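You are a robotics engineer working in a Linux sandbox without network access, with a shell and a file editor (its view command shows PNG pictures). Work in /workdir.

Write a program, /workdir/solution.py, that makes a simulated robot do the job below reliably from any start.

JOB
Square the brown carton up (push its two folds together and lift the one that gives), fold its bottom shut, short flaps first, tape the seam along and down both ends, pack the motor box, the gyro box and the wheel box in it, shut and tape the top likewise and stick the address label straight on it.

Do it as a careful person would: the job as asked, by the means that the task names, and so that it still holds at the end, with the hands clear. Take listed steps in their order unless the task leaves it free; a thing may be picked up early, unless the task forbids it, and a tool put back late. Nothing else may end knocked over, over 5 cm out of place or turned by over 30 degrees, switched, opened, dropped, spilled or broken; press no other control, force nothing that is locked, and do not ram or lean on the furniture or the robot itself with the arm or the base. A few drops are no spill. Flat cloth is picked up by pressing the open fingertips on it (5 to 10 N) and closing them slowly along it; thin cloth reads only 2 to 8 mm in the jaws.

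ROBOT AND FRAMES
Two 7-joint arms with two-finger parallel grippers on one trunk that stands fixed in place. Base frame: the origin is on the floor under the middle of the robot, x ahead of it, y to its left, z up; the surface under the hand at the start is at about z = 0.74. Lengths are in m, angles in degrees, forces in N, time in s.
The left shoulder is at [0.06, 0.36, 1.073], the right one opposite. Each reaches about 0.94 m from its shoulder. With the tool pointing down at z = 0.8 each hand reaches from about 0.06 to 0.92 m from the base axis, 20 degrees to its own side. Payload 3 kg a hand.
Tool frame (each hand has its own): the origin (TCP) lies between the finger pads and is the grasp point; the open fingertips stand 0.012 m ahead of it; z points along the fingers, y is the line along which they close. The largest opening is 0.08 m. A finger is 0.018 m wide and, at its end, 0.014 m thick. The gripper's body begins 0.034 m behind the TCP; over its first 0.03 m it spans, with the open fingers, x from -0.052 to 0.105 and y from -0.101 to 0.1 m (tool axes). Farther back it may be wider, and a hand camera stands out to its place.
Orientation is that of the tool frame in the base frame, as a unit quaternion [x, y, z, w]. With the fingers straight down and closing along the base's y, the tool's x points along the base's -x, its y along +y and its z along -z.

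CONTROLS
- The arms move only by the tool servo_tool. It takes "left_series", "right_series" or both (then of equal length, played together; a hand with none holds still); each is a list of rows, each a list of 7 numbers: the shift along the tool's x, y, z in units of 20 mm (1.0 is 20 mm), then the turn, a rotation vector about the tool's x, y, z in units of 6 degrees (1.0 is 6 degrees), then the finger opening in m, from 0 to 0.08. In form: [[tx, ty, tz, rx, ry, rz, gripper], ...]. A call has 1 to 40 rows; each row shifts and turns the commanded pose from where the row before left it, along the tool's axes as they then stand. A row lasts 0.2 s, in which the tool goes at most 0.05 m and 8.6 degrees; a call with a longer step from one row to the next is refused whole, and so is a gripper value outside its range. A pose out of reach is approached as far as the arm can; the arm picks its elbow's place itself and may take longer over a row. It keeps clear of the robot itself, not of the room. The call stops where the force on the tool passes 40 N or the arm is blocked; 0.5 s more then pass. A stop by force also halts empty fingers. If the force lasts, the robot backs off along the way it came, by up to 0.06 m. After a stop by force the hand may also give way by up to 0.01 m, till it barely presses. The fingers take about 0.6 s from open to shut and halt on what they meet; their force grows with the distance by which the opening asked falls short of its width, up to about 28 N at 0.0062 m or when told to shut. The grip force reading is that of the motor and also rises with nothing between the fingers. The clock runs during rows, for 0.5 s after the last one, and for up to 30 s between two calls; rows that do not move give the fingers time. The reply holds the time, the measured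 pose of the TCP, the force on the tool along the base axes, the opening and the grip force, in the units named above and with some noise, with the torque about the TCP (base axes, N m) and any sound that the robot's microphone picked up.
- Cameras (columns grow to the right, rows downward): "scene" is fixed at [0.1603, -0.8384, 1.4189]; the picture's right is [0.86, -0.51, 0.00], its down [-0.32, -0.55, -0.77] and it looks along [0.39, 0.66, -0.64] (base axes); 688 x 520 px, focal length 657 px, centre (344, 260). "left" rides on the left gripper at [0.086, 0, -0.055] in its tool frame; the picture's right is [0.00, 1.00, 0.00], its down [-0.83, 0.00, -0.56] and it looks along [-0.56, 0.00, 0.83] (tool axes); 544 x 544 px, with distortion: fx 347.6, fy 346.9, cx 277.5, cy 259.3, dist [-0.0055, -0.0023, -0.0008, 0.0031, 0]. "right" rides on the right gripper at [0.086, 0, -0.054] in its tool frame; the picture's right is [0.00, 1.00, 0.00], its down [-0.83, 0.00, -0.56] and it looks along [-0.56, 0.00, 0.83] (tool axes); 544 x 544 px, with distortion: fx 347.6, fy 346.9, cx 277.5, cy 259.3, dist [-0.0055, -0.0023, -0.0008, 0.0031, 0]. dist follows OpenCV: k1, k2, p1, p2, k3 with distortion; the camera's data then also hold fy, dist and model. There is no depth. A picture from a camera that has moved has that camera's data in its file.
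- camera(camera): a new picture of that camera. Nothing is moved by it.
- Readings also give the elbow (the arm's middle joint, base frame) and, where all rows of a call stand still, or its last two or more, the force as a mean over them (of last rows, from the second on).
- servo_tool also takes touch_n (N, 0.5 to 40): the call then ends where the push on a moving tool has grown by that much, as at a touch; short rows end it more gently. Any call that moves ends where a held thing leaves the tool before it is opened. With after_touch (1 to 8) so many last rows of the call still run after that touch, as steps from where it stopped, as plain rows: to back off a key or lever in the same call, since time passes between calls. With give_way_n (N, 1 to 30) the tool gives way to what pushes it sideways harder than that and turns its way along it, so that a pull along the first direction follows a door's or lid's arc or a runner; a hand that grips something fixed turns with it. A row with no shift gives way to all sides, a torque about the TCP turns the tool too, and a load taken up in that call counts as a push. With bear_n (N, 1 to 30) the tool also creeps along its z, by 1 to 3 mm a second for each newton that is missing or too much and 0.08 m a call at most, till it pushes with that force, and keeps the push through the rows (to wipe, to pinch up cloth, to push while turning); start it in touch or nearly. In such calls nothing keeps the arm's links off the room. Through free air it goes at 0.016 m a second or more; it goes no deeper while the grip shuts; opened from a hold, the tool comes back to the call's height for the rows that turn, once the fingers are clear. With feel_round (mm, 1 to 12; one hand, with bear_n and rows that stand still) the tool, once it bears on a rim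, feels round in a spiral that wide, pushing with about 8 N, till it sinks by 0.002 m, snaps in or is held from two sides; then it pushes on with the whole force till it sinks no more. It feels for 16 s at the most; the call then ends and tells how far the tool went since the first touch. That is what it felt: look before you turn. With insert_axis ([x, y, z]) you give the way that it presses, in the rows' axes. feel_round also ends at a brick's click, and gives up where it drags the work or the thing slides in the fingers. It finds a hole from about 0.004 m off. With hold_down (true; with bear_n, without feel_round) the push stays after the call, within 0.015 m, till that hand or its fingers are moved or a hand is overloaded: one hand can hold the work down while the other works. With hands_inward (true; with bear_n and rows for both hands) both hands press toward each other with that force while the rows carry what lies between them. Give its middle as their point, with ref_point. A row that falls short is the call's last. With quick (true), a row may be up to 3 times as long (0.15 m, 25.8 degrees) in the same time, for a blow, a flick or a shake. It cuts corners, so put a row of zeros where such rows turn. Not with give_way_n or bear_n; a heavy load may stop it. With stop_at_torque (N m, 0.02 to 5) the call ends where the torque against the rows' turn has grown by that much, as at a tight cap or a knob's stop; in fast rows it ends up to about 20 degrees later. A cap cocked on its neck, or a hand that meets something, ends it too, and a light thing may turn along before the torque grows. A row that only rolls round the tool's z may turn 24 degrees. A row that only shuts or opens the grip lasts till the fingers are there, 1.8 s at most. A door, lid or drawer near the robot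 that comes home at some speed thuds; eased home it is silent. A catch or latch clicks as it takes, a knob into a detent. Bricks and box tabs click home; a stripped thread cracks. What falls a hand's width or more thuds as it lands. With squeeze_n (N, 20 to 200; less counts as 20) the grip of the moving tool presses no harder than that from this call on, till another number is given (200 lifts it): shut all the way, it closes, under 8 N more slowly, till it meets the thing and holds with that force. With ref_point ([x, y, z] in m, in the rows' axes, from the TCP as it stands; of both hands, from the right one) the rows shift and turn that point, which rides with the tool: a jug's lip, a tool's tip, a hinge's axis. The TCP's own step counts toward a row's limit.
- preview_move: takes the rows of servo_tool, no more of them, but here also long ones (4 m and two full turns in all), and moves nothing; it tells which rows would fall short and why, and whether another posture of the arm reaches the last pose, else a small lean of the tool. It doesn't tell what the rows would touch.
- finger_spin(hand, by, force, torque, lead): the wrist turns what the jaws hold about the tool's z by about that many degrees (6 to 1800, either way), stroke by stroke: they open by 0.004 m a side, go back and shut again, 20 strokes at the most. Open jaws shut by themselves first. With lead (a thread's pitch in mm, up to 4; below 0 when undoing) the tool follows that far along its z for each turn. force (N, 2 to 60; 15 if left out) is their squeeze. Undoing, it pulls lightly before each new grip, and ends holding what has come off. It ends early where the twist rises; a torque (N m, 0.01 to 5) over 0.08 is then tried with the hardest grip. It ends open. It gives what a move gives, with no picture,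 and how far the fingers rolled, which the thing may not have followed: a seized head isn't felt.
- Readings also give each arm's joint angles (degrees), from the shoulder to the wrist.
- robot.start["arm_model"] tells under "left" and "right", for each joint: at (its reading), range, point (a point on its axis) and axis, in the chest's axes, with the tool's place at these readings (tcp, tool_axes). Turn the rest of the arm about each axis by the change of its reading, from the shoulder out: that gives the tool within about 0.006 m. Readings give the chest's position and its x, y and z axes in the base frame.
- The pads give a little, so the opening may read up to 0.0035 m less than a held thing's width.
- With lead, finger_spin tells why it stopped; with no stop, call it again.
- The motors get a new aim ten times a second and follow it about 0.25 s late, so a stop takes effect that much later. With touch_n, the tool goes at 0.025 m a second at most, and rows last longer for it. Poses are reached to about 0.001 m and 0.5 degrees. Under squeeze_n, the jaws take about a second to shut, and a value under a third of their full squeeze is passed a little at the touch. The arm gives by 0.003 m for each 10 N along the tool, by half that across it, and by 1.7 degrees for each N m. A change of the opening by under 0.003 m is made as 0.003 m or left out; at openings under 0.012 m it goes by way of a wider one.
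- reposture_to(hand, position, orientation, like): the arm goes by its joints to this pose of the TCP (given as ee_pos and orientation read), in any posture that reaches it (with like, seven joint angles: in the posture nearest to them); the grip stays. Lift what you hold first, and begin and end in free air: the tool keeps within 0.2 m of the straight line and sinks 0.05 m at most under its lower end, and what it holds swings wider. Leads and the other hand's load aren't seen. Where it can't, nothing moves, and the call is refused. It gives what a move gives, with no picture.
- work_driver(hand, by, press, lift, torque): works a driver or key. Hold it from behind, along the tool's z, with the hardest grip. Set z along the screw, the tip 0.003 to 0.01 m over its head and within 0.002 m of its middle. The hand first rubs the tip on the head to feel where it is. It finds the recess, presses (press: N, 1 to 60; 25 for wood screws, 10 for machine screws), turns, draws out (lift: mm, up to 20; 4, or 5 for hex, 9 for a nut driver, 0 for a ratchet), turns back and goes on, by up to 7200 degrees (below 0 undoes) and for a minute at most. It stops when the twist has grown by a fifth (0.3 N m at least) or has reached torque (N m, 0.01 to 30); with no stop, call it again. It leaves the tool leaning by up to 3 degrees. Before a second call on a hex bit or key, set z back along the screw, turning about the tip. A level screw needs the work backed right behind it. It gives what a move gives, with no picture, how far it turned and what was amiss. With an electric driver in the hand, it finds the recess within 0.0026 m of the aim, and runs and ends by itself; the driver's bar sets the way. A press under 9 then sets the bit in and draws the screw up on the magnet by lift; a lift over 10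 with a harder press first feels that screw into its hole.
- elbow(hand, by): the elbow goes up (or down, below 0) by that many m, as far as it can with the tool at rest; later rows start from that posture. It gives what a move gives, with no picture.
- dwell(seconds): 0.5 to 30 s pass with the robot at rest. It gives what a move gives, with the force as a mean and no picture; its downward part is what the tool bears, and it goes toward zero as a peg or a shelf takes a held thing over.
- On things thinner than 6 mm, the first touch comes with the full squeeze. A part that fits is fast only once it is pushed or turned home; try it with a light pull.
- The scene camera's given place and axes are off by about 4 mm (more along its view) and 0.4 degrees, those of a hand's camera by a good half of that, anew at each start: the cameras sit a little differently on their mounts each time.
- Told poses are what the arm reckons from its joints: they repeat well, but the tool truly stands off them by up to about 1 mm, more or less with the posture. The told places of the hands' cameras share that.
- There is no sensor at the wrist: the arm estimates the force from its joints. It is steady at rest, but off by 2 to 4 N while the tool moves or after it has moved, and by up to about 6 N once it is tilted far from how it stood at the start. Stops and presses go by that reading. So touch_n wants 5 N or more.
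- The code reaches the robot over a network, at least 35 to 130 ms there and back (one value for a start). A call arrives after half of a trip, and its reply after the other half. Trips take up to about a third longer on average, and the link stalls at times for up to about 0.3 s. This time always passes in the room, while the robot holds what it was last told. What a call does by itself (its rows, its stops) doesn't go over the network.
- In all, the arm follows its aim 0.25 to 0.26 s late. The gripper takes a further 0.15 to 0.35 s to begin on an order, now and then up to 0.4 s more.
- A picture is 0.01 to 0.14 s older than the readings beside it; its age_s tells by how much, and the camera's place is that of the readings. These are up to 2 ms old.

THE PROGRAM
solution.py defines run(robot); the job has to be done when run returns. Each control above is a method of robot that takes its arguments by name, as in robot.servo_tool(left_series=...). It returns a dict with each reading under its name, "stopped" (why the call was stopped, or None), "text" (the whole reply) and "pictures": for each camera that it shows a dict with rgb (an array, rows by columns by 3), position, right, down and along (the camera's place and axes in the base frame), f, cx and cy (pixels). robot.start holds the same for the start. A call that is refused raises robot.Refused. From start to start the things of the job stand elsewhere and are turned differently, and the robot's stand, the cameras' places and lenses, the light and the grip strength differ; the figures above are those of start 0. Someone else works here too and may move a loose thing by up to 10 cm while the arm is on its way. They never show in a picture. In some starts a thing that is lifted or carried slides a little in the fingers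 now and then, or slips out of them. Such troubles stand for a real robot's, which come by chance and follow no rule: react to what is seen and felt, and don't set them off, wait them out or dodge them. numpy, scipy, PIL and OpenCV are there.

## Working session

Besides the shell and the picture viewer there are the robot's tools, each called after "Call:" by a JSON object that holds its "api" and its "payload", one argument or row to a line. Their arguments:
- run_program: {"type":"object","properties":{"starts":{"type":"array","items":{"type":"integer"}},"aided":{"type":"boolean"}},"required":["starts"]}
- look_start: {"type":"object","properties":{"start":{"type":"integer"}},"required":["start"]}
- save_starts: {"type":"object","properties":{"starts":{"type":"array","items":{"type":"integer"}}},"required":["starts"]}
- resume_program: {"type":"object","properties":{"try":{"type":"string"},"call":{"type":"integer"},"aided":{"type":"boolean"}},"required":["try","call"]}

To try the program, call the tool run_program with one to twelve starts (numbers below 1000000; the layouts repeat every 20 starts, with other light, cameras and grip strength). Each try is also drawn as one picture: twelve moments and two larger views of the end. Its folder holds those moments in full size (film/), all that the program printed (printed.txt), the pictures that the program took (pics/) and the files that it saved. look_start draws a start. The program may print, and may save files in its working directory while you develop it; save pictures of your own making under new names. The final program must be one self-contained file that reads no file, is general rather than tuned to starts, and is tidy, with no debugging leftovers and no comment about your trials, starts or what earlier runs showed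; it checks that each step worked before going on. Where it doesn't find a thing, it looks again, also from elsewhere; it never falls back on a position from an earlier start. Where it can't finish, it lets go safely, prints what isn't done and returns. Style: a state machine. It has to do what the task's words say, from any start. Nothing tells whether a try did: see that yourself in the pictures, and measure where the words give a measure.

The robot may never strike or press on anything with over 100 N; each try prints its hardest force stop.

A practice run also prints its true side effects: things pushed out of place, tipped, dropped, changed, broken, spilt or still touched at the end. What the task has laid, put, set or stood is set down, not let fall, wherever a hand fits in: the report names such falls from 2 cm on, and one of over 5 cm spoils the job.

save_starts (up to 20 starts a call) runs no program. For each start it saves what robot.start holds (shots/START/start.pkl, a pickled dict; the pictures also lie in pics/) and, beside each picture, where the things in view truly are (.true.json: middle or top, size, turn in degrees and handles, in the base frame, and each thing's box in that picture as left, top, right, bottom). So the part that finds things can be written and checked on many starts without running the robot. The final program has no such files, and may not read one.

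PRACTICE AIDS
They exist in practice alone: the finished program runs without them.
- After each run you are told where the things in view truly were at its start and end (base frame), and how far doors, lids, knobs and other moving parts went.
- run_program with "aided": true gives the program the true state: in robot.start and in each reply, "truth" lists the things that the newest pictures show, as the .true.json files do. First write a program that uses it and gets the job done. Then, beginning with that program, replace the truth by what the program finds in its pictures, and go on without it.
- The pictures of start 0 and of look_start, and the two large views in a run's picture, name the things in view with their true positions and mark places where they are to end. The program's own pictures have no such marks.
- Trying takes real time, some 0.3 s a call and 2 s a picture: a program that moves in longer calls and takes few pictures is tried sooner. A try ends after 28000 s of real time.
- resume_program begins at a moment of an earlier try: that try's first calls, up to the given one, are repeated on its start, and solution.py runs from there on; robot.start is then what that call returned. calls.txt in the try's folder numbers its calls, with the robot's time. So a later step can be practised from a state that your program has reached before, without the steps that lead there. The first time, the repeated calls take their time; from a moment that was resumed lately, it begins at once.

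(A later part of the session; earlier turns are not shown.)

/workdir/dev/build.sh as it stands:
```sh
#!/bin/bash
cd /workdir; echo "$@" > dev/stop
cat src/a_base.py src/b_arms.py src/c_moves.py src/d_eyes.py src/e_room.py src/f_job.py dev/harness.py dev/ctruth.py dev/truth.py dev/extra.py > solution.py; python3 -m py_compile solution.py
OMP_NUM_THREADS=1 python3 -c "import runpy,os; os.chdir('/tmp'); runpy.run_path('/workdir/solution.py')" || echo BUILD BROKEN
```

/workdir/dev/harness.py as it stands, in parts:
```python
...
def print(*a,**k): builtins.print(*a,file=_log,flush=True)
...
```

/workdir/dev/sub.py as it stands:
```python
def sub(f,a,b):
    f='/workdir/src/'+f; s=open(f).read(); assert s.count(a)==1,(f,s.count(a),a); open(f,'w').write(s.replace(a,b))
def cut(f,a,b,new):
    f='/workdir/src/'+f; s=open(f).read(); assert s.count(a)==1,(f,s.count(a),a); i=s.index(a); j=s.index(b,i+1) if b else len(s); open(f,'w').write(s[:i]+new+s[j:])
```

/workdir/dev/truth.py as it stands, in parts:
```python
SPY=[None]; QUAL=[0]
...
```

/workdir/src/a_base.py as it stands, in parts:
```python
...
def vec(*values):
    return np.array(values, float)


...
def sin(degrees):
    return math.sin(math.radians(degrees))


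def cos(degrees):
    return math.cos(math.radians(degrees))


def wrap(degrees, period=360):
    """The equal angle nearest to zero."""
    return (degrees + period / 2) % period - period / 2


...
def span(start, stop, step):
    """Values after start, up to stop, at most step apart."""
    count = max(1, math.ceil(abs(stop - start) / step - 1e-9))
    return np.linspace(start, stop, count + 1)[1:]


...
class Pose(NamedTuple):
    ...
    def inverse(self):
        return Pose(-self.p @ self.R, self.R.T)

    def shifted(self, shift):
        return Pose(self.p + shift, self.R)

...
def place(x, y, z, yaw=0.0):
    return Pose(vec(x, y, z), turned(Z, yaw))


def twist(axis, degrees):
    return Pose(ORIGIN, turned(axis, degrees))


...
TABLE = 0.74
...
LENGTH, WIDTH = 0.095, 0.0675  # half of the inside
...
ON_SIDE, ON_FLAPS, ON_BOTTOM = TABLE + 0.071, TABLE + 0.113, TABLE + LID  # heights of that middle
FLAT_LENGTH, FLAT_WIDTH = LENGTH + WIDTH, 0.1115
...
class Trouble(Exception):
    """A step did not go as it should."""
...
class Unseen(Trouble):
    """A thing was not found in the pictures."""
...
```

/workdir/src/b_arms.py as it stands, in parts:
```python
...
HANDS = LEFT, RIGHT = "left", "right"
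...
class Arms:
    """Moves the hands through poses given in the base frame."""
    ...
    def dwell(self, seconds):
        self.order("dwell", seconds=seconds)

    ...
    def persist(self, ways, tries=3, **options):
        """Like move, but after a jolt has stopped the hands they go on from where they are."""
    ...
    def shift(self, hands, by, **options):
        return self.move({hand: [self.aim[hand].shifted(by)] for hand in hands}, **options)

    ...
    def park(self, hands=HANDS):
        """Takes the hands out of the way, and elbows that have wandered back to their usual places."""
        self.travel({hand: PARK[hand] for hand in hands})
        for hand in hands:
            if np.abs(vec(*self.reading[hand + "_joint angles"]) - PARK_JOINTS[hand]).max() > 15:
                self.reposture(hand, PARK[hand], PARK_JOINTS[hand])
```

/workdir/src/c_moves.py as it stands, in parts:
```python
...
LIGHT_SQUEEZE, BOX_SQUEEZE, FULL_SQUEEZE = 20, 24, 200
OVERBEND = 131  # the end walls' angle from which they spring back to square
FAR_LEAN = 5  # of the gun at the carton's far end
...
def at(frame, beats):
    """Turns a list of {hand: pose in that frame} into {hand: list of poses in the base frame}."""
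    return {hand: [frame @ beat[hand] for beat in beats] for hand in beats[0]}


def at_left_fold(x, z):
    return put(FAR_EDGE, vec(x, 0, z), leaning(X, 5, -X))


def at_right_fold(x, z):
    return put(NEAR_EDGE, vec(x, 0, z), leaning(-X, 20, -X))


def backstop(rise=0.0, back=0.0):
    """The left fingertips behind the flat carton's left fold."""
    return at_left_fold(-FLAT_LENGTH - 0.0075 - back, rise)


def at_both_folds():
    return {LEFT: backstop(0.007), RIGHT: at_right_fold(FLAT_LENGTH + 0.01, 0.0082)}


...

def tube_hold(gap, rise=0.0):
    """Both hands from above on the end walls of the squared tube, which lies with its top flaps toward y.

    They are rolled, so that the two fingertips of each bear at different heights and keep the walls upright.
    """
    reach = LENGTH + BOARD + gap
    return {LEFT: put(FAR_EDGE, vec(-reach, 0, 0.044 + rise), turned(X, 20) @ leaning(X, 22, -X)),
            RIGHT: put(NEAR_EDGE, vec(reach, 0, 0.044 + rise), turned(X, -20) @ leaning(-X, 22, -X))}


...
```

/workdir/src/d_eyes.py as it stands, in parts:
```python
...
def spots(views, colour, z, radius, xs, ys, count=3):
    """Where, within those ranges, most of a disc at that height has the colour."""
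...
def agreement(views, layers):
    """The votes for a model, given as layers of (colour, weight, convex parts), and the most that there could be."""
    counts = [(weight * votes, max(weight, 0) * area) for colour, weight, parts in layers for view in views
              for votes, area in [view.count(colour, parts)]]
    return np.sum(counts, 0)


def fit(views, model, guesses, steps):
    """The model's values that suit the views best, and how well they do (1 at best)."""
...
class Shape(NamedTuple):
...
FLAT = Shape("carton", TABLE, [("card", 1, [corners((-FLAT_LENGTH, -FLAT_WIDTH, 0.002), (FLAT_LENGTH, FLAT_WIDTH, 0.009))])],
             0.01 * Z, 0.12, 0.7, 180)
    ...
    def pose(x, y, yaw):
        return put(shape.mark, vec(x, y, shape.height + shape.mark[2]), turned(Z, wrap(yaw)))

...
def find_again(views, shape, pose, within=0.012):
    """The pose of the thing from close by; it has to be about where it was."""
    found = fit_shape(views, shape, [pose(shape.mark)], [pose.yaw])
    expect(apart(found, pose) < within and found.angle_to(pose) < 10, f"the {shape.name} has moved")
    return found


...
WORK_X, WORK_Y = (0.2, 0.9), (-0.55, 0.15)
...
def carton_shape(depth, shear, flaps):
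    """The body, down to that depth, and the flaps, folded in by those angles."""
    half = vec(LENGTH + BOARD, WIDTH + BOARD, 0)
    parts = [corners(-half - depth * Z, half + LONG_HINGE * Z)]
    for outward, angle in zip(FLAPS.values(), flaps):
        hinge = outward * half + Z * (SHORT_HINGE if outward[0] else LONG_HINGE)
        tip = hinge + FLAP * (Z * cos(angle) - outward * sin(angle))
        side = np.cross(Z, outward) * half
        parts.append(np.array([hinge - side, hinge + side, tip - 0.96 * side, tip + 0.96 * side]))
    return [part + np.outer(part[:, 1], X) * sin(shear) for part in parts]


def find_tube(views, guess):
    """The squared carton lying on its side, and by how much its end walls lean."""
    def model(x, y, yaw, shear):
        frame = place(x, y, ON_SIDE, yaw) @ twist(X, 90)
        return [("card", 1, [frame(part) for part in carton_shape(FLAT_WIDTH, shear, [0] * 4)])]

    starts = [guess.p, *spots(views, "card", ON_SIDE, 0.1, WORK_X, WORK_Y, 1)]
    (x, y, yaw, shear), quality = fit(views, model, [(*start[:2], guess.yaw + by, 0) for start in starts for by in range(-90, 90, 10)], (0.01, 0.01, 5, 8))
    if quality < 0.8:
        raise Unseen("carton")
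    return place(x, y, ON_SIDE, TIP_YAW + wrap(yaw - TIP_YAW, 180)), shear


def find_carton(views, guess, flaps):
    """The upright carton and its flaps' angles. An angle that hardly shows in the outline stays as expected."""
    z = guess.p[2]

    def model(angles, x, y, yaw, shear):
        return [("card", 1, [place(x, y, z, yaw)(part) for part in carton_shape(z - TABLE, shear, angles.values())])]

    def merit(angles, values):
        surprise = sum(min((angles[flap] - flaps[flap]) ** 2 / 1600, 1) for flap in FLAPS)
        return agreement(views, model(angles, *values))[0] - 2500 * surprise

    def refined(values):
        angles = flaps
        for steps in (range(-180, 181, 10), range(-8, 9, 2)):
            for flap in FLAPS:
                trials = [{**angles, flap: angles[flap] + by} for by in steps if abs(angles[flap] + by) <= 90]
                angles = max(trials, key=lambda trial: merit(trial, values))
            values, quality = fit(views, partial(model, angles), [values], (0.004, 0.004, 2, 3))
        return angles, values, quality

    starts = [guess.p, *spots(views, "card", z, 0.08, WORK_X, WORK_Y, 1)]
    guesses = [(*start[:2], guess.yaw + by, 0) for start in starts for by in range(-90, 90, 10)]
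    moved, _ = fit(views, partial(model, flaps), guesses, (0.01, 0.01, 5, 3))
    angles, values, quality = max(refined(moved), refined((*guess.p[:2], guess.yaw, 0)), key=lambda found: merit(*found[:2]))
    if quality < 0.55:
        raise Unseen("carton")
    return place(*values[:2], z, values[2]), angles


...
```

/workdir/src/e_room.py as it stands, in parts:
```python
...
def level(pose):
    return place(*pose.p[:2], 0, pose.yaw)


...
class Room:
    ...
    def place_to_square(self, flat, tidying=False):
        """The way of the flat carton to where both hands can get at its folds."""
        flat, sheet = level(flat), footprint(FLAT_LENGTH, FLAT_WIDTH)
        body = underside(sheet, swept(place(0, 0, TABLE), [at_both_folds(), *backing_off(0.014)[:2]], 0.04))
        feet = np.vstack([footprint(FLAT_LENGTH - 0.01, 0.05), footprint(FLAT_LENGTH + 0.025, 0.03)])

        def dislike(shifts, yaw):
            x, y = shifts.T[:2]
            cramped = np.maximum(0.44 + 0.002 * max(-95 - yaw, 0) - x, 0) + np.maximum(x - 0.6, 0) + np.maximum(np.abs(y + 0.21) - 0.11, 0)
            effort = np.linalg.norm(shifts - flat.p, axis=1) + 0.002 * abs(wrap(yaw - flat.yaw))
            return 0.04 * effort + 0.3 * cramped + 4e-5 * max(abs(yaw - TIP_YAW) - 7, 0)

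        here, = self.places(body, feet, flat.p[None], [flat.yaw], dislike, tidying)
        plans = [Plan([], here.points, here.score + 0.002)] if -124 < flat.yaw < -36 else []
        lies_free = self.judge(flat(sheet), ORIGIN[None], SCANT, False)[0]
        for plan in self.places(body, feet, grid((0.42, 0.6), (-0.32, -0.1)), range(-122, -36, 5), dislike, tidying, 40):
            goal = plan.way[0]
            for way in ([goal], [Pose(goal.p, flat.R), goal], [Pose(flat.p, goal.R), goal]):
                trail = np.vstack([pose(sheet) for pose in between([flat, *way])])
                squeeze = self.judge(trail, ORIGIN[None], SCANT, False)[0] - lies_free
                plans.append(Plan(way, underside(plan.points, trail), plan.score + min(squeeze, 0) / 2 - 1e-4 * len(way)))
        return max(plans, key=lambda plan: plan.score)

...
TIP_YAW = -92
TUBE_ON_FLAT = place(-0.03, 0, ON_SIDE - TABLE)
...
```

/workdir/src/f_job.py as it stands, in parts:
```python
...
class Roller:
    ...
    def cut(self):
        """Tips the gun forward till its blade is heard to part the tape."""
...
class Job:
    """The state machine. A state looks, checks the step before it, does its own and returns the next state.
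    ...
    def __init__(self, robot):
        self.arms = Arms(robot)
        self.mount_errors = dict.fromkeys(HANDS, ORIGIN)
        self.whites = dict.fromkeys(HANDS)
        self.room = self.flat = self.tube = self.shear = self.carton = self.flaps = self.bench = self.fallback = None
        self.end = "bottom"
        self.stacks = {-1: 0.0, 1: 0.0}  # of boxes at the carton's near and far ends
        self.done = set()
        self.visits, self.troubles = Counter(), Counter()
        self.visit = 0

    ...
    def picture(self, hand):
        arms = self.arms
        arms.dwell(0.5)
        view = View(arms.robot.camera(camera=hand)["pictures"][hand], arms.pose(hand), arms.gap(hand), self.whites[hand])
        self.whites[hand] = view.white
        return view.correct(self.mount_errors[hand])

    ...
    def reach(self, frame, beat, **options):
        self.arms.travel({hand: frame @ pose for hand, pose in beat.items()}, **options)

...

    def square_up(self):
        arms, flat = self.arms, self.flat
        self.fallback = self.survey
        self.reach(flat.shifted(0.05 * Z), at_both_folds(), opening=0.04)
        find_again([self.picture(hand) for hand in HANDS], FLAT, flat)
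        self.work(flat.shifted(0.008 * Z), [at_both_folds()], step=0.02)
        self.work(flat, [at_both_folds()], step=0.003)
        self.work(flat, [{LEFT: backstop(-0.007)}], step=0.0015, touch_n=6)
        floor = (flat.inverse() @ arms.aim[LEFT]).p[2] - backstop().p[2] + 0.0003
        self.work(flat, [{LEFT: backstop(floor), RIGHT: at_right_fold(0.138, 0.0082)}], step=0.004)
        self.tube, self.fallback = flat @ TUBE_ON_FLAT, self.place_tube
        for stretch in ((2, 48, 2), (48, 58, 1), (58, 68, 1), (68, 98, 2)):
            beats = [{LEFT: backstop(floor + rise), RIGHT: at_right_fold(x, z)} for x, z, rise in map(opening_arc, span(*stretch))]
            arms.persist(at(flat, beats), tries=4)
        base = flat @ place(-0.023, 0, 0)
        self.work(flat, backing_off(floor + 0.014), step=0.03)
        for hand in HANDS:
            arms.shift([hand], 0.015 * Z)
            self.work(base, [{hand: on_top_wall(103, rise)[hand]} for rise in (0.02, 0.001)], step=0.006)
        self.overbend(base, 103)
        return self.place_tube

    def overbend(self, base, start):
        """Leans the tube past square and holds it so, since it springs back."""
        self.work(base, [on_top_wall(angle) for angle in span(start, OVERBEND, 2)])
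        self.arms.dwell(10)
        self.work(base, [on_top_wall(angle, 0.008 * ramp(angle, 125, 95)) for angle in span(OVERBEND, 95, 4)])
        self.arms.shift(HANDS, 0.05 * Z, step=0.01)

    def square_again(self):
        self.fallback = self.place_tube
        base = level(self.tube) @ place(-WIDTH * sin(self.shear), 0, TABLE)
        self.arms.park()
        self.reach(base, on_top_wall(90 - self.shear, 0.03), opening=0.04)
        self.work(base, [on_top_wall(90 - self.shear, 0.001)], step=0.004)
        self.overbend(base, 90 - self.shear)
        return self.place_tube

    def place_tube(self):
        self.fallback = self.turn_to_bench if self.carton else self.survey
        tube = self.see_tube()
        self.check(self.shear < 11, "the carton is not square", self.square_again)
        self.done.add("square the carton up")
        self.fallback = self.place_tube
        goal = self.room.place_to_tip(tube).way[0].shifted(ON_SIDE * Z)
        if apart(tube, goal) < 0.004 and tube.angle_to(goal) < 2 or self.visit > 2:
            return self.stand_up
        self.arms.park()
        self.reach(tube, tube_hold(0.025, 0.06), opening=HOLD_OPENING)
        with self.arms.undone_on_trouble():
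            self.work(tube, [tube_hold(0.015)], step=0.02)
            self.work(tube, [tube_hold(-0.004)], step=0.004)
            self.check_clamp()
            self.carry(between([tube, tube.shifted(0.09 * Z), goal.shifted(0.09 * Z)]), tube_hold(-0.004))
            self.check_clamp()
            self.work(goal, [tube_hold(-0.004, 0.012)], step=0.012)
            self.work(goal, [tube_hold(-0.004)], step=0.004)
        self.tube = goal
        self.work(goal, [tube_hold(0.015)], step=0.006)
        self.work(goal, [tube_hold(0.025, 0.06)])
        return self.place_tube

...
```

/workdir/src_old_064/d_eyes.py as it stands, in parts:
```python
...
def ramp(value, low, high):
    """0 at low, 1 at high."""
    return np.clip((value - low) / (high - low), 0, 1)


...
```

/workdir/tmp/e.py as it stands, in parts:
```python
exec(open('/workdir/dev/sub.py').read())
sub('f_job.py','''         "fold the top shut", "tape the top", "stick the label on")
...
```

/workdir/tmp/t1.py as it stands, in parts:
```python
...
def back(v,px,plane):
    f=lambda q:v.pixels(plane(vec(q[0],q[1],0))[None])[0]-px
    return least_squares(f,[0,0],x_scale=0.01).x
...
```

```bash
cd /workdir; cat > tmp/e1.py <<'EOF'
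exec(open('/workdir/dev/sub.py').read())
cut('c_moves.py','def at_both_folds():','def tube_hold(','''def riding(angle):
    """Past a certain angle the left wall leans on the left hand's body: how far the carton slides away, and the hand rises."""
    ride, arm = 49.7, 0.0625
    leaned = max(angle, ride)
    return arm * (cos(ride) - cos(leaned)), arm * (sin(leaned) - sin(ride))


def at_both_folds(angle, floor, gap=0.0):
    """The left hand as a backstop and the right one leading its fold, while the end walls stand at that angle."""
    slide, rise = riding(angle)
    x = 0.138 + 2 * WIDTH * (cos(angle) - 1) + np.interp(angle, (8, 30), (0, 0.008)) + slide
    z = 0.0082 + 2 * WIDTH * (sin(angle) - sin(FLAT_ANGLE)) - np.interp(angle, (50, 60), (0, 0.002))
    return {LEFT: backstop(floor + rise), RIGHT: at_right_fold(x + gap, z)}


def beside_both_folds(angle=FLAT_ANGLE):
    return at_both_folds(angle, 0.007, 0.0345)


def backing_off(rise):
    """The left hand's way from behind the fold, round the wall that leans on it."""
    return [{LEFT: backstop(rise + up, back)} for up, back in ((0, 0.02), (0.08, 0.03), (0.14, 0.03))]


def on_top_wall(angle, rise=0.0):
    """The left hand on the tube's upper wall and the right one at its corner, while the end walls stand at that angle."""
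    x, z = 2 * WIDTH * cos(angle), 2 * WIDTH * sin(angle) + rise
    return {LEFT: at_left_fold(x - 0.079, z + 0.0045), RIGHT: at_right_fold(x + 0.063, z + 0.0015)}


''')
sub('c_moves.py',"OVERBEND = 131  # the end walls' angle from which they spring back to square","FLAT_ANGLE, OVERBEND = 2, 131  # of the end walls: in the flat carton, and from where they spring back to square")
sub('e_room.py','[at_both_folds(), *backing_off','[beside_both_folds(), *backing_off')
cut('f_job.py','    def square_up(self):','    def place_tube(self):','''    def square_up(self):
        flat = self.flat
        self.fallback = self.survey
        self.reach(flat.shifted(0.05 * Z), beside_both_folds(), opening=0.04)
        find_again([self.picture(hand) for hand in HANDS], FLAT, flat)
        self.work(flat.shifted(0.008 * Z), [beside_both_folds()], step=0.02)
        self.work(flat, [beside_both_folds()], step=0.003)
        self.work(flat, [{LEFT: backstop(-0.007)}], step=0.0015, touch_n=6)
        self.floor = (flat.inverse() @ self.arms.aim[LEFT]).p[2] - backstop().p[2] + 0.0003
        return self.open_up(flat, FLAT_ANGLE)

    def square_again(self):
        """Takes the folds up again at the angle at which the walls have stayed."""
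        angle, self.fallback = 90 - self.shear, self.place_tube
        flat = level(self.tube) @ place(WIDTH * (1 - cos(angle)) - riding(angle)[0], 0, TABLE)
        self.arms.park()
        self.reach(flat.shifted(0.14 * Z), beside_both_folds(angle), opening=0.04)
        self.work(flat, [beside_both_folds(angle)], step=0.012)
        return self.open_up(flat, angle)

    def open_up(self, flat, start):
        """Pushes the folds together, lifts the right one and leans the tube past square, since it springs back."""
        arms = self.arms
        self.tube, self.fallback = flat @ TUBE_ON_FLAT, self.place_tube
        self.work(flat, [at_both_folds(start, self.floor)], step=0.004)
        for stretch in ((FLAT_ANGLE, 48, 2), (48, 58, 1), (58, 68, 1), (68, 98, 2)):
            beats = [at_both_folds(angle, self.floor) for angle in span(*stretch) if angle > start]
            if beats:
                arms.persist(at(flat, beats), tries=4)
        self.work(flat, backing_off(self.floor + 0.014), step=0.03)
        self.work(flat, [{LEFT: on_top_wall(99, rise)[LEFT]} for rise in (0.02, 0.001)], step=0.006)
        self.work(flat, [on_top_wall(angle) for angle in span(99, OVERBEND, 2)])
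        arms.dwell(10)
        self.work(flat, [on_top_wall(angle, 0.008 * ramp(angle, 125, 95)) for angle in span(OVERBEND, 95, 4)])
        arms.shift(HANDS, 0.05 * Z, step=0.01)
        return self.place_tube

''')
sub('f_job.py','''        self.end = "bottom"
''','''        self.floor = 0.0  # how much higher the left hand has found the table
        self.end = "bottom"
''')
sub('d_eyes.py','''    return [part + np.outer(part[:, 1], X) * sin(shear) for part in parts]''','''    return [part + np.outer(np.clip(part[:, 1], -WIDTH, WIDTH), vec(sin(shear), cos(shear) - 1, 0)) for part in parts]''')
cut('d_eyes.py','def find_tube(','def find_carton(','''def find_tube(views, guess):
    """The carton lying on its side, and by how much its end walls lean."""
    def model(x, y, yaw, shear):
        frame = place(x, y, ON_SIDE + WIDTH * (cos(shear) - 1), yaw) @ twist(X, 90)
        return [("card", 1, [frame(part) for part in carton_shape(FLAT_WIDTH, shear, [0] * 4)])]

    starts = [guess.p, *spots(views, "card", ON_SIDE, 0.1, WORK_X, WORK_Y, 1)]
    fits = [fit(views, model, [(*start[:2], guess.yaw + by, shear) for start in starts for by in range(-90, 90, 10)], (0.01, 0.01, 5, 8))
            for shear in (0, 60)]
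    (x, y, yaw, shear), quality = max(fits, key=lambda fitted: agreement(views, model(*fitted[0]))[0])
    if quality < 0.8:
        raise Unseen("carton")
    return place(x, y, ON_SIDE, TIP_YAW + wrap(yaw - TIP_YAW, 180)), min(shear, 90 - FLAT_ANGLE)


''')
EOF
python3 tmp/e1.py; cat > dev/extra.py <<'EOF'
_work=Job.work
def work(self,frame,beats,**o):
    A=self.arms
    try: return _work(self,frame,beats,**o)
    finally:
        if self.robot.state in('square_up','square_again') and len(beats)>1:
            self.robot.keep=False; T={}
            for c in ('right','left'): T.update({t['name'].replace('brown carton','C').strip():t for t in self.robot.camera(camera=c).get('truth',[]) if 'centre' in t})
            self.robot.keep=True
            print('  ',self.robot.n,*['%s give %s F %s'%(h[0],np.round(1e3*(A.pose(h).p-A.aim[h].p)@frame.R,1),np.round(vec(*A.reading[h+'_ft_force'])@frame.R)) for h in HANDS],'lw',T.get('C left wall',{}).get('now') or T.get('C back wall',{}).get('now'),np.round(1e3*frame.inverse()(T['C']['centre'])) if 'C' in T else '',T['C']['tilt'] if 'C' in T else '')
Job.work=work
EOF
dev/build.sh stand_up turn_to_bench; grep -H "== square_up" runs/115_start*/log.txt
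```

```text
runs/115_start102/log.txt:== square_up call 41 t=71
runs/115_start103/log.txt:== square_up call 74 t=115
runs/115_start104/log.txt:== square_up call 63 t=95
runs/115_start105/log.txt:== square_up call 42 t=62
runs/115_start106/log.txt:== square_up call 42 t=62
runs/115_start107/log.txt:== square_up call 30 t=40
runs/115_start108/log.txt:== square_up call 65 t=107
runs/115_start109/log.txt:== square_up call 43 t=62
runs/115_start110/log.txt:== square_up call 117 t=206
runs/115_start110/log.txt:== square_up call 182 t=281
runs/115_start110/log.txt:== square_up call 243 t=362
runs/115_start110/log.txt:== square_up call 270 t=392
runs/115_start110/log.txt:== square_up call 311 t=431
runs/115_start111/log.txt:== square_up call 53 t=75
runs/115_start111/log.txt:== square_up call 197 t=267
runs/115_start111/log.txt:== square_up call 222 t=307
runs/115_start111/log.txt:== square_up call 246 t=340
runs/115_start111/log.txt:== square_up call 270 t=375
```

Call:
{"api": "run_program", "payload": {
  "starts": [110,111,107,105],
  "aided": true
}}

```text
start 110: the program ran to its end; ended at 302 s after 171 calls; force stops 0; side effects: none; picture: runs/119_start110/film.png
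truly, at the start (base frame, m): brown carton middle [0.54, -0.151, 0.742], turned -100.0 degrees; motor box middle [0.33, -0.038, 0.758], turned 9.0 degrees; brown carton inside top [0.502, -0.144, 0.811], turned -100.0 degrees; gyro box middle [0.334, 0.056, 0.753], turned 173.0 degrees; wheel box middle [0.422, 0.136, 0.755], turned -86.0 degrees; address label middle [0.576, 0.076, 0.815], turned -78.0 degrees; label feeder middle [0.613, 0.084, 0.777], turned -78.0 degrees; brown carton back wall middle [0.516, -0.284, 0.75], turned to 178.0 degrees (shut 90.0, open 0.0); brown carton back top flap middle [0.593, -0.298, 0.75], turned to 0.0 degrees (shut 90.0, open 0.0); carton leaflet middle [0.779, -0.232, 0.873], turned -90.0 degrees; brown carton back bottom flap middle [0.438, -0.27, 0.75], turned to 0.0 degrees (shut 90.0, open 0.0); brown carton left wall middle [0.545, -0.124, 0.748], turned to 2.0 degrees (shut 90.0, open 0.0); brown carton front top flap middle [0.618, -0.165, 0.742], turned to 0.0 degrees (shut 90.0, open 0.0); brown carton left top flap middle [0.619, -0.137, 0.748], turned to 0.0 degrees (shut 90.0, open 0.0); brown carton front bottom flap middle [0.462, -0.137, 0.742], turned to 0.0 degrees (shut 90.0, open 0.0); brown carton left bottom flap middle [0.471, -0.111, 0.748], turned to 0.0 degrees (shut 90.0, open 0.0)
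truly, at the end (base frame, m): brown carton middle [0.469, -0.161, 0.742], turned -86.0 degrees; motor box middle [0.306, 0.143, 0.758], turned -35.0 degrees; gyro box middle [0.375, 0.161, 0.753], turned 145.0 degrees; wheel box middle [0.433, 0.139, 0.755], turned -94.0 degrees; address label middle [0.576, 0.076, 0.815], turned -78.0 degrees; brown carton back bottom flap middle [0.39, -0.166, 0.88], turned to 0.0 degrees (shut 90.0, open 0.0); brown carton back top flap middle [0.548, -0.154, 0.88], turned to 0.0 degrees (shut 90.0, open 0.0); brown carton back wall middle [0.469, -0.16, 0.88], turned to 89.7 degrees (shut 90.0, open 0.0); brown carton right bottom flap middle [0.402, -0.263, 0.811], turned to 0.0 degrees (shut 90.0, open 0.0); brown carton left top flap middle [0.537, -0.058, 0.811], turned to 0.0 degrees (shut 90.0, open 0.0); brown carton right wall middle [0.477, -0.257, 0.811], turned to 90.3 degrees (shut 90.0, open 0.0); brown carton left wall middle [0.462, -0.064, 0.811], turned to 90.3 degrees (shut 90.0, open 0.0); brown carton right top flap middle [0.552, -0.251, 0.811], turned to -0.0 degrees (shut 90.0, open 0.0); brown carton left bottom flap middle [0.387, -0.07, 0.811], turned to 0.0 degrees (shut 90.0, open 0.0); label feeder middle [0.613, 0.084, 0.777], turned -78.0 degrees; brown carton front bottom flap middle [0.39, -0.167, 0.742], turned to 0.1 degrees (shut 90.0, open 0.0)
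truly, parts that move: brown carton back wall turns from 90 (shut) to 0 (open) degrees: 178 at the start, 46.1 to 178 on the way, 89.7 at the end; brown carton back top flap turns from 90 (shut) to 0 (open) degrees: 0 at the start, 0 to 0 on the way, 0 at the end; brown carton back bottom flap turns from 90 (shut) to 0 (open) degrees: 0 at the start, 0 to 0 on the way, 0 at the end; brown carton left wall turns from 90 (shut) to 0 (open) degrees: 2 at the start, 2 to 133.9 on the way, 90.3 at the end; brown carton front top flap turns from 90 (shut) to 0 (open) degrees: 0 at the start, 0 to 0.1 on the way, 0.1 at the end; brown carton left top flap turns from 90 (shut) to 0 (open) degrees: 0 at the start, 0 to 0 on the way, 0 at the end; brown carton front bottom flap turns from 90 (shut) to 0 (open) degrees: 0 at the start, 0 to 0.1 on the way, 0.1 at the end; brown carton left bottom flap turns from 90 (shut) to 0 (open) degrees: 0 at the start, 0 to 0 on the way, 0 at the end

start 111: the program ran to its end; ended at 157 s after 93 calls; force stops 0; side effects: none; picture: runs/119_start111/film.png
truly, at the start (base frame, m): brown carton middle [0.424, -0.122, 0.742], turned -90.0 degrees; motor box middle [0.583, -0.055, 0.758], turned -111.0 degrees; brown carton inside top [0.385, -0.122, 0.811], turned -90.0 degrees; gyro box middle [0.323, 0.13, 0.753], turned 126.0 degrees; wheel box middle [0.467, 0.164, 0.755], turned 139.0 degrees; address label middle [0.547, 0.08, 0.815], turned -90.0 degrees; label feeder middle [0.585, 0.08, 0.777], turned -90.0 degrees; brown carton back top flap middle [0.503, -0.257, 0.75], turned to 0.0 degrees (shut 90.0, open 0.0); brown carton back wall middle [0.424, -0.257, 0.75], turned to 178.0 degrees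 (shut 90.0, open 0.0); brown carton back bottom flap middle [0.345, -0.257, 0.75], turned to 0.0 degrees (shut 90.0, open 0.0); brown carton front top flap middle [0.503, -0.122, 0.742], turned to 0.0 degrees (shut 90.0, open 0.0); brown carton left top flap middle [0.499, -0.095, 0.748], turned to 0.0 degrees (shut 90.0, open 0.0); brown carton left wall middle [0.424, -0.095, 0.748], turned to 2.0 degrees (shut 90.0, open 0.0); brown carton front bottom flap middle [0.345, -0.122, 0.742], turned to 0.0 degrees (shut 90.0, open 0.0); brown carton left bottom flap middle [0.349, -0.095, 0.748], turned to 0.0 degrees (shut 90.0, open 0.0); red tape gun middle [0.453, -0.476, 0.769], turned 2.0 degrees
truly, at the end (base frame, m): brown carton middle [0.467, -0.149, 0.742], turned -92.0 degrees; motor box middle [0.642, -0.066, 0.758], turned -111.0 degrees; gyro box middle [0.323, 0.13, 0.753], turned 126.0 degrees; wheel box middle [0.467, 0.164, 0.755], turned 139.0 degrees; address label middle [0.547, 0.08, 0.815], turned -90.0 degrees; brown carton back bottom flap middle [0.388, -0.148, 0.88], turned to 0.0 degrees (shut 90.0, open 0.0); brown carton back top flap middle [0.546, -0.153, 0.88], turned to 0.0 degrees (shut 90.0, open 0.0); brown carton back wall middle [0.467, -0.15, 0.88], turned to 90.6 degrees (shut 90.0, open 0.0); brown carton right bottom flap middle [0.389, -0.244, 0.811], turned to 0.0 degrees (shut 90.0, open 0.0); brown carton left top flap middle [0.546, -0.056, 0.811], turned to -0.0 degrees (shut 90.0, open 0.0); brown carton right wall middle [0.464, -0.247, 0.811], turned to 89.4 degrees (shut 90.0, open 0.0); brown carton left wall middle [0.471, -0.053, 0.811], turned to 89.4 degrees (shut 90.0, open 0.0); brown carton right top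 flap middle [0.539, -0.249, 0.811], turned to -0.0 degrees (shut 90.0, open 0.0); brown carton left bottom flap middle [0.396, -0.05, 0.811], turned to -0.0 degrees (shut 90.0, open 0.0); label feeder middle [0.585, 0.08, 0.777], turned -90.0 degrees; brown carton front bottom flap middle [0.388, -0.146, 0.742], turned to 0.1 degrees (shut 90.0, open 0.0)
truly, parts that move: brown carton back top flap turns from 90 (shut) to 0 (open) degrees: 0 at the start, 0 to 0 on the way, 0 at the end; brown carton back wall turns from 90 (shut) to 0 (open) degrees: 178 at the start, 46.3 to 178 on the way, 90.6 at the end; brown carton back bottom flap turns from 90 (shut) to 0 (open) degrees: 0 at the start, 0 to 0 on the way, 0 at the end; brown carton front top flap turns from 90 (shut) to 0 (open) degrees: 0 at the start, 0 to 0.1 on the way, 0.1 at the end; brown carton left top flap turns from 90 (shut) to 0 (open) degrees: 0 at the start, 0 to 0 on the way, -0 at the end; brown carton left wall turns from 90 (shut) to 0 (open) degrees: 2 at the start, 2 to 133.7 on the way, 89.4 at the end; brown carton front bottom flap turns from 90 (shut) to 0 (open) degrees: 0 at the start, 0 to 0.1 on the way, 0.1 at the end; brown carton left bottom flap turns from 90 (shut) to 0 (open) degrees: 0 at the start, 0 to 0 on the way, -0 at the end

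start 107: the program ran to its end; ended at 137 s after 80 calls; force stops 0; side effects: none; picture: runs/119_start107/film.png
truly, at the start (base frame, m): motor box middle [0.399, 0.09, 0.758], turned -112.0 degrees; brown carton inside top [0.456, -0.182, 0.811], turned -34.0 degrees; gyro box middle [0.395, 0.19, 0.753], turned -49.0 degrees; wheel box middle [0.516, 0.189, 0.755], turned 9.0 degrees; address label middle [0.607, 0.17, 0.815], turned -90.0 degrees; brown carton back bottom flap middle [0.546, -0.29, 0.75], turned to 0.0 degrees (shut 90.0, open 0.0); brown carton right bottom flap middle [0.571, -0.302, 0.744], turned to -0.0 degrees (shut 90.0, open 0.0); brown carton back wall middle [0.59, -0.224, 0.75], turned to 178.0 degrees (shut 90.0, open 0.0); red tape gun middle [0.508, -0.439, 0.769], turned 9.0 degrees; label feeder middle [0.645, 0.17, 0.777], turned -90.0 degrees; brown carton back top flap middle [0.633, -0.158, 0.75], turned to 0.0 degrees (shut 90.0, open 0.0); brown carton front bottom flap middle [0.434, -0.216, 0.742], turned to 0.0 degrees (shut 90.0, open 0.0); carton leaflet middle [0.856, -0.268, 0.873], turned -88.0 degrees; brown carton left bottom flap middle [0.413, -0.197, 0.748], turned to 0.0 degrees (shut 90.0, open 0.0); brown carton left wall middle [0.454, -0.134, 0.748], turned to 2.0 degrees (shut 90.0, open 0.0); brown carton front top flap middle [0.521, -0.084, 0.742], turned to 0.0 degrees (shut 90.0, open 0.0)
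truly, at the end (base frame, m): brown carton middle [0.52, -0.17, 0.742], turned -98.0 degrees; motor box middle [0.399, 0.09, 0.758], turned -112.0 degrees; gyro box middle [0.395, 0.19, 0.753], turned -49.0 degrees; wheel box middle [0.516, 0.189, 0.755], turned 9.0 degrees; address label middle [0.607, 0.17, 0.815], turned -90.0 degrees; brown carton back bottom flap middle [0.441, -0.159, 0.88], turned to 0.0 degrees (shut 90.0, open 0.0); brown carton back top flap middle [0.598, -0.181, 0.88], turned to 0.0 degrees (shut 90.0, open 0.0); brown carton back wall middle [0.52, -0.17, 0.88], turned to 90.1 degrees (shut 90.0, open 0.0); brown carton right bottom flap middle [0.432, -0.255, 0.811], turned to 0.0 degrees (shut 90.0, open 0.0); brown carton left top flap middle [0.608, -0.085, 0.811], turned to -0.0 degrees (shut 90.0, open 0.0); brown carton right wall middle [0.506, -0.266, 0.811], turned to 89.9 degrees (shut 90.0, open 0.0); brown carton left wall middle [0.533, -0.074, 0.811], turned to 89.9 degrees (shut 90.0, open 0.0); brown carton right top flap middle [0.581, -0.276, 0.811], turned to -0.0 degrees (shut 90.0, open 0.0); brown carton left bottom flap middle [0.459, -0.063, 0.811], turned to -0.0 degrees (shut 90.0, open 0.0); brown carton front bottom flap middle [0.441, -0.159, 0.742], turned to 0.1 degrees (shut 90.0, open 0.0); brown carton front top flap middle [0.598, -0.181, 0.742], turned to 0.5 degrees (shut 90.0, open 0.0)
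truly, parts that move: brown carton back bottom flap turns from 90 (shut) to 0 (open) degrees: 0 at the start, 0 to 0 on the way, 0 at the end; brown carton right bottom flap turns from 90 (shut) to 0 (open) degrees: -0 at the start, -0 to -0 on the way, 0 at the end; brown carton back wall turns from 90 (shut) to 0 (open) degrees: 178 at the start, 45.8 to 178 on the way, 90.1 at the end; brown carton back top flap turns from 90 (shut) to 0 (open) degrees: 0 at the start, 0 to 0 on the way, 0 at the end; brown carton front bottom flap turns from 90 (shut) to 0 (open) degrees: 0 at the start, 0 to 0.2 on the way, 0.1 at the end; brown carton left bottom flap turns from 90 (shut) to 0 (open) degrees: 0 at the start, 0 to 0 on the way, -0 at the end; brown carton left wall turns from 90 (shut) to 0 (open) degrees: 2 at the start, 2 to 134.2 on the way, 89.9 at the end; brown carton front top flap turns from 90 (shut) to 0 (open) degrees: 0 at the start, 0 to 0.5 on the way, 0.5 at the end

start 105: the program ran to its end; ended at 158 s after 91 calls; force stops 0; side effects: none; picture: runs/119_start105/film.png
truly, at the start (base frame, m): motor box middle [0.421, 0.07, 0.758], turned 76.0 degrees; brown carton inside top [0.485, -0.073, 0.811], turned -90.0 degrees; gyro box middle [0.385, 0.201, 0.753], turned 51.0 degrees; wheel box middle [0.554, 0.21, 0.755], turned -135.0 degrees; address label middle [0.647, 0.13, 0.815], turned -90.0 degrees; label feeder middle [0.685, 0.13, 0.777], turned -90.0 degrees; brown carton back wall middle [0.524, -0.207, 0.75], turned to 178.0 degrees (shut 90.0, open 0.0); brown carton back bottom flap middle [0.445, -0.207, 0.75], turned to 0.0 degrees (shut 90.0, open 0.0); brown carton left wall middle [0.524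, -0.045, 0.748], turned to 2.0 degrees (shut 90.0, open 0.0); brown carton front bottom flap middle [0.445, -0.073, 0.742], turned to 0.0 degrees (shut 90.0, open 0.0); brown carton left bottom flap middle [0.449, -0.045, 0.748], turned to 0.0 degrees (shut 90.0, open 0.0); brown carton right wall middle [0.524, -0.235, 0.744], turned to 2.0 degrees (shut 90.0, open 0.0); brown carton back top flap middle [0.603, -0.207, 0.75], turned to 0.0 degrees (shut 90.0, open 0.0); brown carton right bottom flap middle [0.449, -0.235, 0.744], turned to -0.0 degrees (shut 90.0, open 0.0); brown carton left top flap middle [0.599, -0.045, 0.748], turned to 0.0 degrees (shut 90.0, open 0.0); brown carton front top flap middle [0.603, -0.073, 0.742], turned to 0.0 degrees (shut 90.0, open 0.0)
truly, at the end (base frame, m): brown carton middle [0.57, -0.12, 0.742], turned -91.0 degrees; motor box middle [0.421, 0.07, 0.758], turned 76.0 degrees; gyro box middle [0.385, 0.201, 0.753], turned 51.0 degrees; wheel box middle [0.546, 0.21, 0.755], turned -158.0 degrees; address label middle [0.647, 0.13, 0.815], turned -90.0 degrees; brown carton back top flap middle [0.649, -0.123, 0.88], turned to 0.0 degrees (shut 90.0, open 0.0); brown carton back bottom flap middle [0.491, -0.119, 0.88], turned to 0.0 degrees (shut 90.0, open 0.0); brown carton back wall middle [0.57, -0.121, 0.88], turned to 90.3 degrees (shut 90.0, open 0.0); brown carton left top flap middle [0.648, -0.026, 0.811], turned to 0.0 degrees (shut 90.0, open 0.0); brown carton right bottom flap middle [0.493, -0.216, 0.811], turned to -0.0 degrees (shut 90.0, open 0.0); brown carton left wall middle [0.573, -0.024, 0.811], turned to 89.7 degrees (shut 90.0, open 0.0); brown carton right wall middle [0.568, -0.217,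 0.811], turned to 89.7 degrees (shut 90.0, open 0.0); brown carton left bottom flap middle [0.498, -0.022, 0.811], turned to 0.0 degrees (shut 90.0, open 0.0); brown carton right top flap middle [0.643, -0.219, 0.811], turned to -0.0 degrees (shut 90.0, open 0.0); label feeder middle [0.685, 0.13, 0.777], turned -90.0 degrees; brown carton front top flap middle [0.649, -0.122, 0.742], turned to 0.2 degrees (shut 90.0, open 0.0)
truly, parts that move: brown carton back wall turns from 90 (shut) to 0 (open) degrees: 178 at the start, 46.6 to 178 on the way, 90.3 at the end; brown carton back bottom flap turns from 90 (shut) to 0 (open) degrees: 0 at the start, 0 to 0 on the way, 0 at the end; brown carton left wall turns from 90 (shut) to 0 (open) degrees: 2 at the start, 2 to 133.4 on the way, 89.7 at the end; brown carton front bottom flap turns from 90 (shut) to 0 (open) degrees: 0 at the start, 0 to 0.1 on the way, 0.1 at the end; brown carton left bottom flap turns from 90 (shut) to 0 (open) degrees: 0 at the start, 0 to 0 on the way, 0 at the end; brown carton right wall turns from 90 (shut) to 0 (open) degrees: 2 at the start, 2 to 133.4 on the way, 89.7 at the end; brown carton back top flap turns from 90 (shut) to 0 (open) degrees: 0 at the start, 0 to 0 on the way, 0 at the end; brown carton right bottom flap turns from 90 (shut) to 0 (open) degrees: -0 at the start, -0 to -0 on the way, -0 at the end
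```

```bash
cd /workdir; for s in 110 111 107; do sed -n '/== square_up/,$p' runs/119_start$s/log.txt | cut -c1-220; echo; done
```

```text
== square_up call 122 t=208
   127 carton at 0.440 -0.132 -52 err  -1.2  -3.0  -0.9 q0.79
   138 l give [-0.9 -0.9 -0.2] F [ 2. -1. -1.] r give [1.  0.2 3.8] F [1. 1. 8.] lw 98.1 [-33.   3.   2.] 0
   141 l give [ 0.3 -0.3  4.2] F [-3. -1.  9.] r give [1.3 0.1 3.8] F [1. 1. 9.] lw 98.0 [-33.   3.   2.] 0
   144 l give [ 0.1 -0.1  0.4] F [ 1. -1.  0.] r give [ 0.8 -0.9  0.3] F [0. 2. 2.] lw 133.9 [-28.   1.   2.] 0
   148 l give [-0.1  0.   1.2] F [-0. -0. -1.] r give [ 0.9 -0.7  0.7] F [-0.  1.  2.] lw 93.5 [-28.   1.   2.] 0
== place_tube call 150 t=262
   155 tube at 0.424 -0.106 -53 shear -0.8 err  -0.8   1.5  -0.6 (-0.3) q0.83
== place_tube call 165 t=292
   170 tube at 0.470 -0.160 -86 shear -0.3 err  -0.9   1.1  -0.1 (-0.3) q0.83
== stand_up call 171 t=302
end 171 302.0 not done: ['fold the bottom shut', 'tape the bottom', 'pack the motor box', 'pack the gyro box', 'pack the wheel box', 'fold the top shut', 'tape the top', 'stick the label on']

== square_up call 43 t=63
   48 carton at 0.441 -0.161 -66 err  -0.5  -1.1  -1.1 q0.80
   59 l give [-0.6 -0.1  0. ] F [-1.  1. -1.] r give [0.1 0.8 3.6] F [ 0. -1. 11.] lw 99.7 [-32.   1.   2.] 0
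   62 l give [ 0.5 -1.   3.8] F [-0. -0.  6.] r give [0.2 0.9 3.6] F [ 1. -1. 10.] lw 99.7 [-32.   1.   2.] 0
   65 l give [0.2 0.1 1. ] F [ 0. -0.  0.] r give [-0.9  0.7  1.3] F [-0. -1.  4.] lw 133.6 [-31.   0.   2.] 0
   69 l give [ 0.4 -0.7  0.1] F [-0.  1.  1.] r give [-0.8  0.2  0.5] F [-1. -0.  2.] lw 93.7 [-32.   1.   2.] 0
== place_tube call 71 t=117
   76 tube at 0.430 -0.129 -65 shear 0.2 err  -0.8   1.7  -0.0 (-0.1) q0.82
== place_tube call 87 t=148
   92 tube at 0.469 -0.148 -92 shear -0.3 err  -1.4   2.4  -0.4 (0.6) q0.83
== stand_up call 93 t=157
end 93 157.0 not done: ['fold the bottom shut', 'tape the bottom', 'pack the motor box', 'pack the gyro box', 'pack the wheel box', 'fold the top shut', 'tape the top', 'stick the label on']

== square_up call 30 t=40
   35 carton at 0.522 -0.172 -39 err  -2.2  -2.4  -0.2 q0.78
   46 l give [-1.3 -0.9 -0.2] F [ 1.  0. -0.] r give [ 0.3 -0.4  3.6] F [-0.  2.  8.] lw 99.5 [-31.   1.   2.] 0
   49 l give [ 0.2 -1.4  3.1] F [-1.  1.  5.] r give [ 0.6 -0.5  3.6] F [1. 2. 8.] lw 99.4  
   52 l give [-0.  -1.   0.6] F [ 1.  1. -0.] r give [ 0.  -0.9  0.3] F [-0.  0.  2.] lw 134.1  
   56 l give [ 0.1 -1.3 -0.1] F [-1.  1. -0.] r give [ 0.2 -1.2  0.1] F [-3.  1.  1.] lw 94.3  
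== place_tube call 58 t=95
   63 tube at 0.497 -0.149 -39 shear -0.9 err  -0.6   0.4  -0.3 (-0.7) q0.83
== place_tube call 74 t=128
   79 tube at 0.519 -0.169 -98 shear 0.3 err  -1.2  -1.3   0.0 (0.1) q0.83
== stand_up call 80 t=137
end 80 137.3 not done: ['fold the bottom shut', 'tape the bottom', 'pack the motor box', 'pack the gyro box', 'pack the wheel box', 'fold the top shut', 'tape the top', 'stick the label on']
```

```bash
cd /workdir; cat > tmp/e1.py <<'EOF'
exec(open('/workdir/dev/sub.py').read())
sub('d_eyes.py','''    if quality < 0.8:
        raise Unseen("carton")
    return place(x, y, ON_SIDE, TIP''','''    if quality < 0.65:
        raise Unseen("carton")
    return place(x, y, ON_SIDE, TIP''')
EOF
python3 tmp/e1.py; cat >> dev/extra.py <<'EOF'
_persist=Arms.persist; CNT=[0]
def persist(self,ways,tries=3,**o):
    r=_persist(self,ways,tries,**o)
    if SPY[0].state=='square_up' and tries==4:
        CNT[0]+=1
        x=SPY[0].start['left_ee_pos']; k=MODE
        if CNT[0]==k: raise Trouble('test')
    return r
Arms.persist=persist
MODE=int(open('/workdir/dev/mode').read())
if MODE==5: 
    _ou=Job.open_up
    def ou(self,flat,start):
        global OVERBEND
        OVERBEND=112 if start<3 else 131
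        return _ou(self,flat,start)
    Job.open_up=ou
EOF
echo 4 > dev/mode; dev/build.sh stand_up turn_to_bench
```

```text
(no output)
```

Call:
{"api": "resume_program", "payload": {
  "try": "119_start107",
  "call": 30,
  "aided": true
}}

```text
start 107: the program ran to its end; ended at 132 s after 51 calls; force stops 0; side effects: none; picture: runs/120_start107/film.png
truly, at the start (base frame, m): motor box middle [0.399, 0.09, 0.758], turned -112.0 degrees; brown carton inside top [0.456, -0.182, 0.811], turned -34.0 degrees; gyro box middle [0.395, 0.19, 0.753], turned -49.0 degrees; wheel box middle [0.516, 0.189, 0.755], turned 9.0 degrees; address label middle [0.607, 0.17, 0.815], turned -90.0 degrees; brown carton back bottom flap middle [0.546, -0.29, 0.75], turned to 0.0 degrees (shut 90.0, open 0.0); brown carton right bottom flap middle [0.571, -0.302, 0.744], turned to -0.0 degrees (shut 90.0, open 0.0); brown carton back wall middle [0.59, -0.224, 0.75], turned to 178.0 degrees (shut 90.0, open 0.0); red tape gun middle [0.508, -0.439, 0.769], turned 9.0 degrees; label feeder middle [0.645, 0.17, 0.777], turned -90.0 degrees; brown carton back top flap middle [0.633, -0.158, 0.75], turned to 0.0 degrees (shut 90.0, open 0.0); brown carton front bottom flap middle [0.434, -0.216, 0.742], turned to 0.0 degrees (shut 90.0, open 0.0); carton leaflet middle [0.856, -0.268, 0.873], turned -88.0 degrees; brown carton left bottom flap middle [0.413, -0.197, 0.748], turned to 0.0 degrees (shut 90.0, open 0.0); brown carton left wall middle [0.454, -0.134, 0.748], turned to 2.0 degrees (shut 90.0, open 0.0); brown carton front top flap middle [0.521, -0.084, 0.742], turned to 0.0 degrees (shut 90.0, open 0.0)
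truly, at the end (base frame, m): brown carton middle [0.399, -0.147, 0.824], turned -59.0 degrees; motor box middle [0.399, 0.09, 0.758], turned -112.0 degrees; gyro box middle [0.395, 0.19, 0.753], turned -49.0 degrees; wheel box middle [0.516, 0.189, 0.755], turned 9.0 degrees; address label middle [0.607, 0.17, 0.815], turned -90.0 degrees; brown carton left top flap middle [0.474, -0.126, 0.909], turned to 0.1 degrees (shut 90.0, open 0.0); brown carton left wall middle [0.409, -0.164, 0.909], turned to 59.2 degrees (shut 90.0, open 0.0); brown carton left bottom flap middle [0.345, -0.203, 0.908], turned to 1.5 degrees (shut 90.0, open 0.0); brown carton back bottom flap middle [0.402, -0.306, 0.826], turned to 0.0 degrees (shut 90.0, open 0.0); brown carton front top flap middle [0.467, -0.106, 0.824], turned to 0.5 degrees (shut 90.0, open 0.0); brown carton back wall middle [0.47, -0.265, 0.826], turned to 120.8 degrees (shut 90.0, open 0.0); brown carton front bottom flap middle [0.331, -0.188, 0.824], turned to 0.1 degrees (shut 90.0, open 0.0); brown carton back top flap middle [0.538, -0.224, 0.826], turned to 1.3 degrees (shut 90.0, open 0.0); brown carton right bottom flap middle [0.395, -0.286, 0.742], turned to 0.9 degrees (shut 90.0, open 0.0); brown carton right wall middle [0.46, -0.248, 0.742], turned to 59.2 degrees (shut 90.0, open 0.0); red tape gun middle [0.508, -0.439, 0.769], turned 9.0 degrees
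truly, parts that move: brown carton back bottom flap turns from 90 (shut) to 0 (open) degrees: 0 at the start, 0 to 0 on the way, 0 at the end; brown carton right bottom flap turns from 90 (shut) to 0 (open) degrees: -0 at the start, -0 to 0.9 on the way, 0.9 at the end; brown carton back wall turns from 90 (shut) to 0 (open) degrees: 178 at the start, 71.3 to 178 on the way, 120.8 at the end; brown carton back top flap turns from 90 (shut) to 0 (open) degrees: 0 at the start, 0 to 1.3 on the way, 1.3 at the end; brown carton front bottom flap turns from 90 (shut) to 0 (open) degrees: 0 at the start, 0 to 0.1 on the way, 0.1 at the end; brown carton left bottom flap turns from 90 (shut) to 0 (open) degrees: 0 at the start, 0 to 1.5 on the way, 1.5 at the end; brown carton left wall turns from 90 (shut) to 0 (open) degrees: 2 at the start, 2 to 108.7 on the way, 59.2 at the end; brown carton front top flap turns from 90 (shut) to 0 (open) degrees: 0 at the start, 0 to 0.5 on the way, 0.5 at the end
```

```bash
cd /workdir; cat runs/120*/log.txt | cut -c1-200; echo 1 > dev/mode
```

```text
resumed /workdir/runs/119_start107/ck_030_square_up.pkl
   35 carton at 0.523 -0.171 -39 err  -2.3  -1.7  -0.2 q0.78
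square_up: test
  46 t=67  l[0.378 -0.053 0.766] F[-7 6 -2] g40.0 j4=133| r[0.564 -0.206 0.886] F[8 -6 1] g40.0 j4=122|  lw=107.9 | C [0.514, -0.162, 0.745] yaw -39.0 tilt 0
      l [ 39  30  10 133 -28  12  35] elbow [0.23 0.21 1.31]
      r [ 10  18   3 122  18  53  39] elbow [ 0.23 -0.33  1.35]
== place_tube call 47 t=69
   52 tube at 0.398 -0.169 -63 shear -4.9 err  -1.4  -6.9   2.4 (20.8) q0.69
   squeeze 1.5
place_tube: the carton is not between the hands
  59 t=89  l[0.346 -0.074 0.862] F[0 0 0] g42.0 j4=145| r[0.450 -0.264 0.862] F[0 0 2] g42.0 j4=138|  lw=60.3 | C [0.388, -0.128, 0.825] yaw -61.0 tilt 60
      l [-68 -25 124 145 -32  -3  30] elbow [0.06 0.17 1.34]
      r [-11  11  19 138  13  57  65] elbow [ 0.2  -0.36  1.37]
== place_tube call 60 t=91
   65 tube at 0.418 -0.187 -60 shear -18.8 err  -3.3  -1.4   0.9 (29.7) q0.65
   squeeze 2.2
   squeeze 1.4
place_tube: the carton is not between the hands
  74 t=120  l[0.533 -0.064 0.953] F[1 0 1] g42.0 j4=125| r[0.509 -0.279 0.952] F[-0 2 -0] g42.0 j4=134|  lw=59.2 | C [0.399, -0.147, 0.824] yaw -59.0 tilt 59
      l [-14  28  52 125 -42  13 -33] elbow [0.26 0.34 1.33]
      r [-20   3  21 134  28  62  87] elbow [ 0.16 -0.36  1.38]
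== place_tube call 75 t=122
   80 tube at 0.432 -0.204 -59 shear -20.5 err  -3.4  -1.3  -0.3 (30.8) q0.78
== stand_up call 81 t=132
end 81 132.0 not done: ['fold the bottom shut', 'tape the bottom', 'pack the motor box', 'pack the gyro box', 'pack the wheel box', 'fold the top shut', 'tape the top', 'stick the label on']
```

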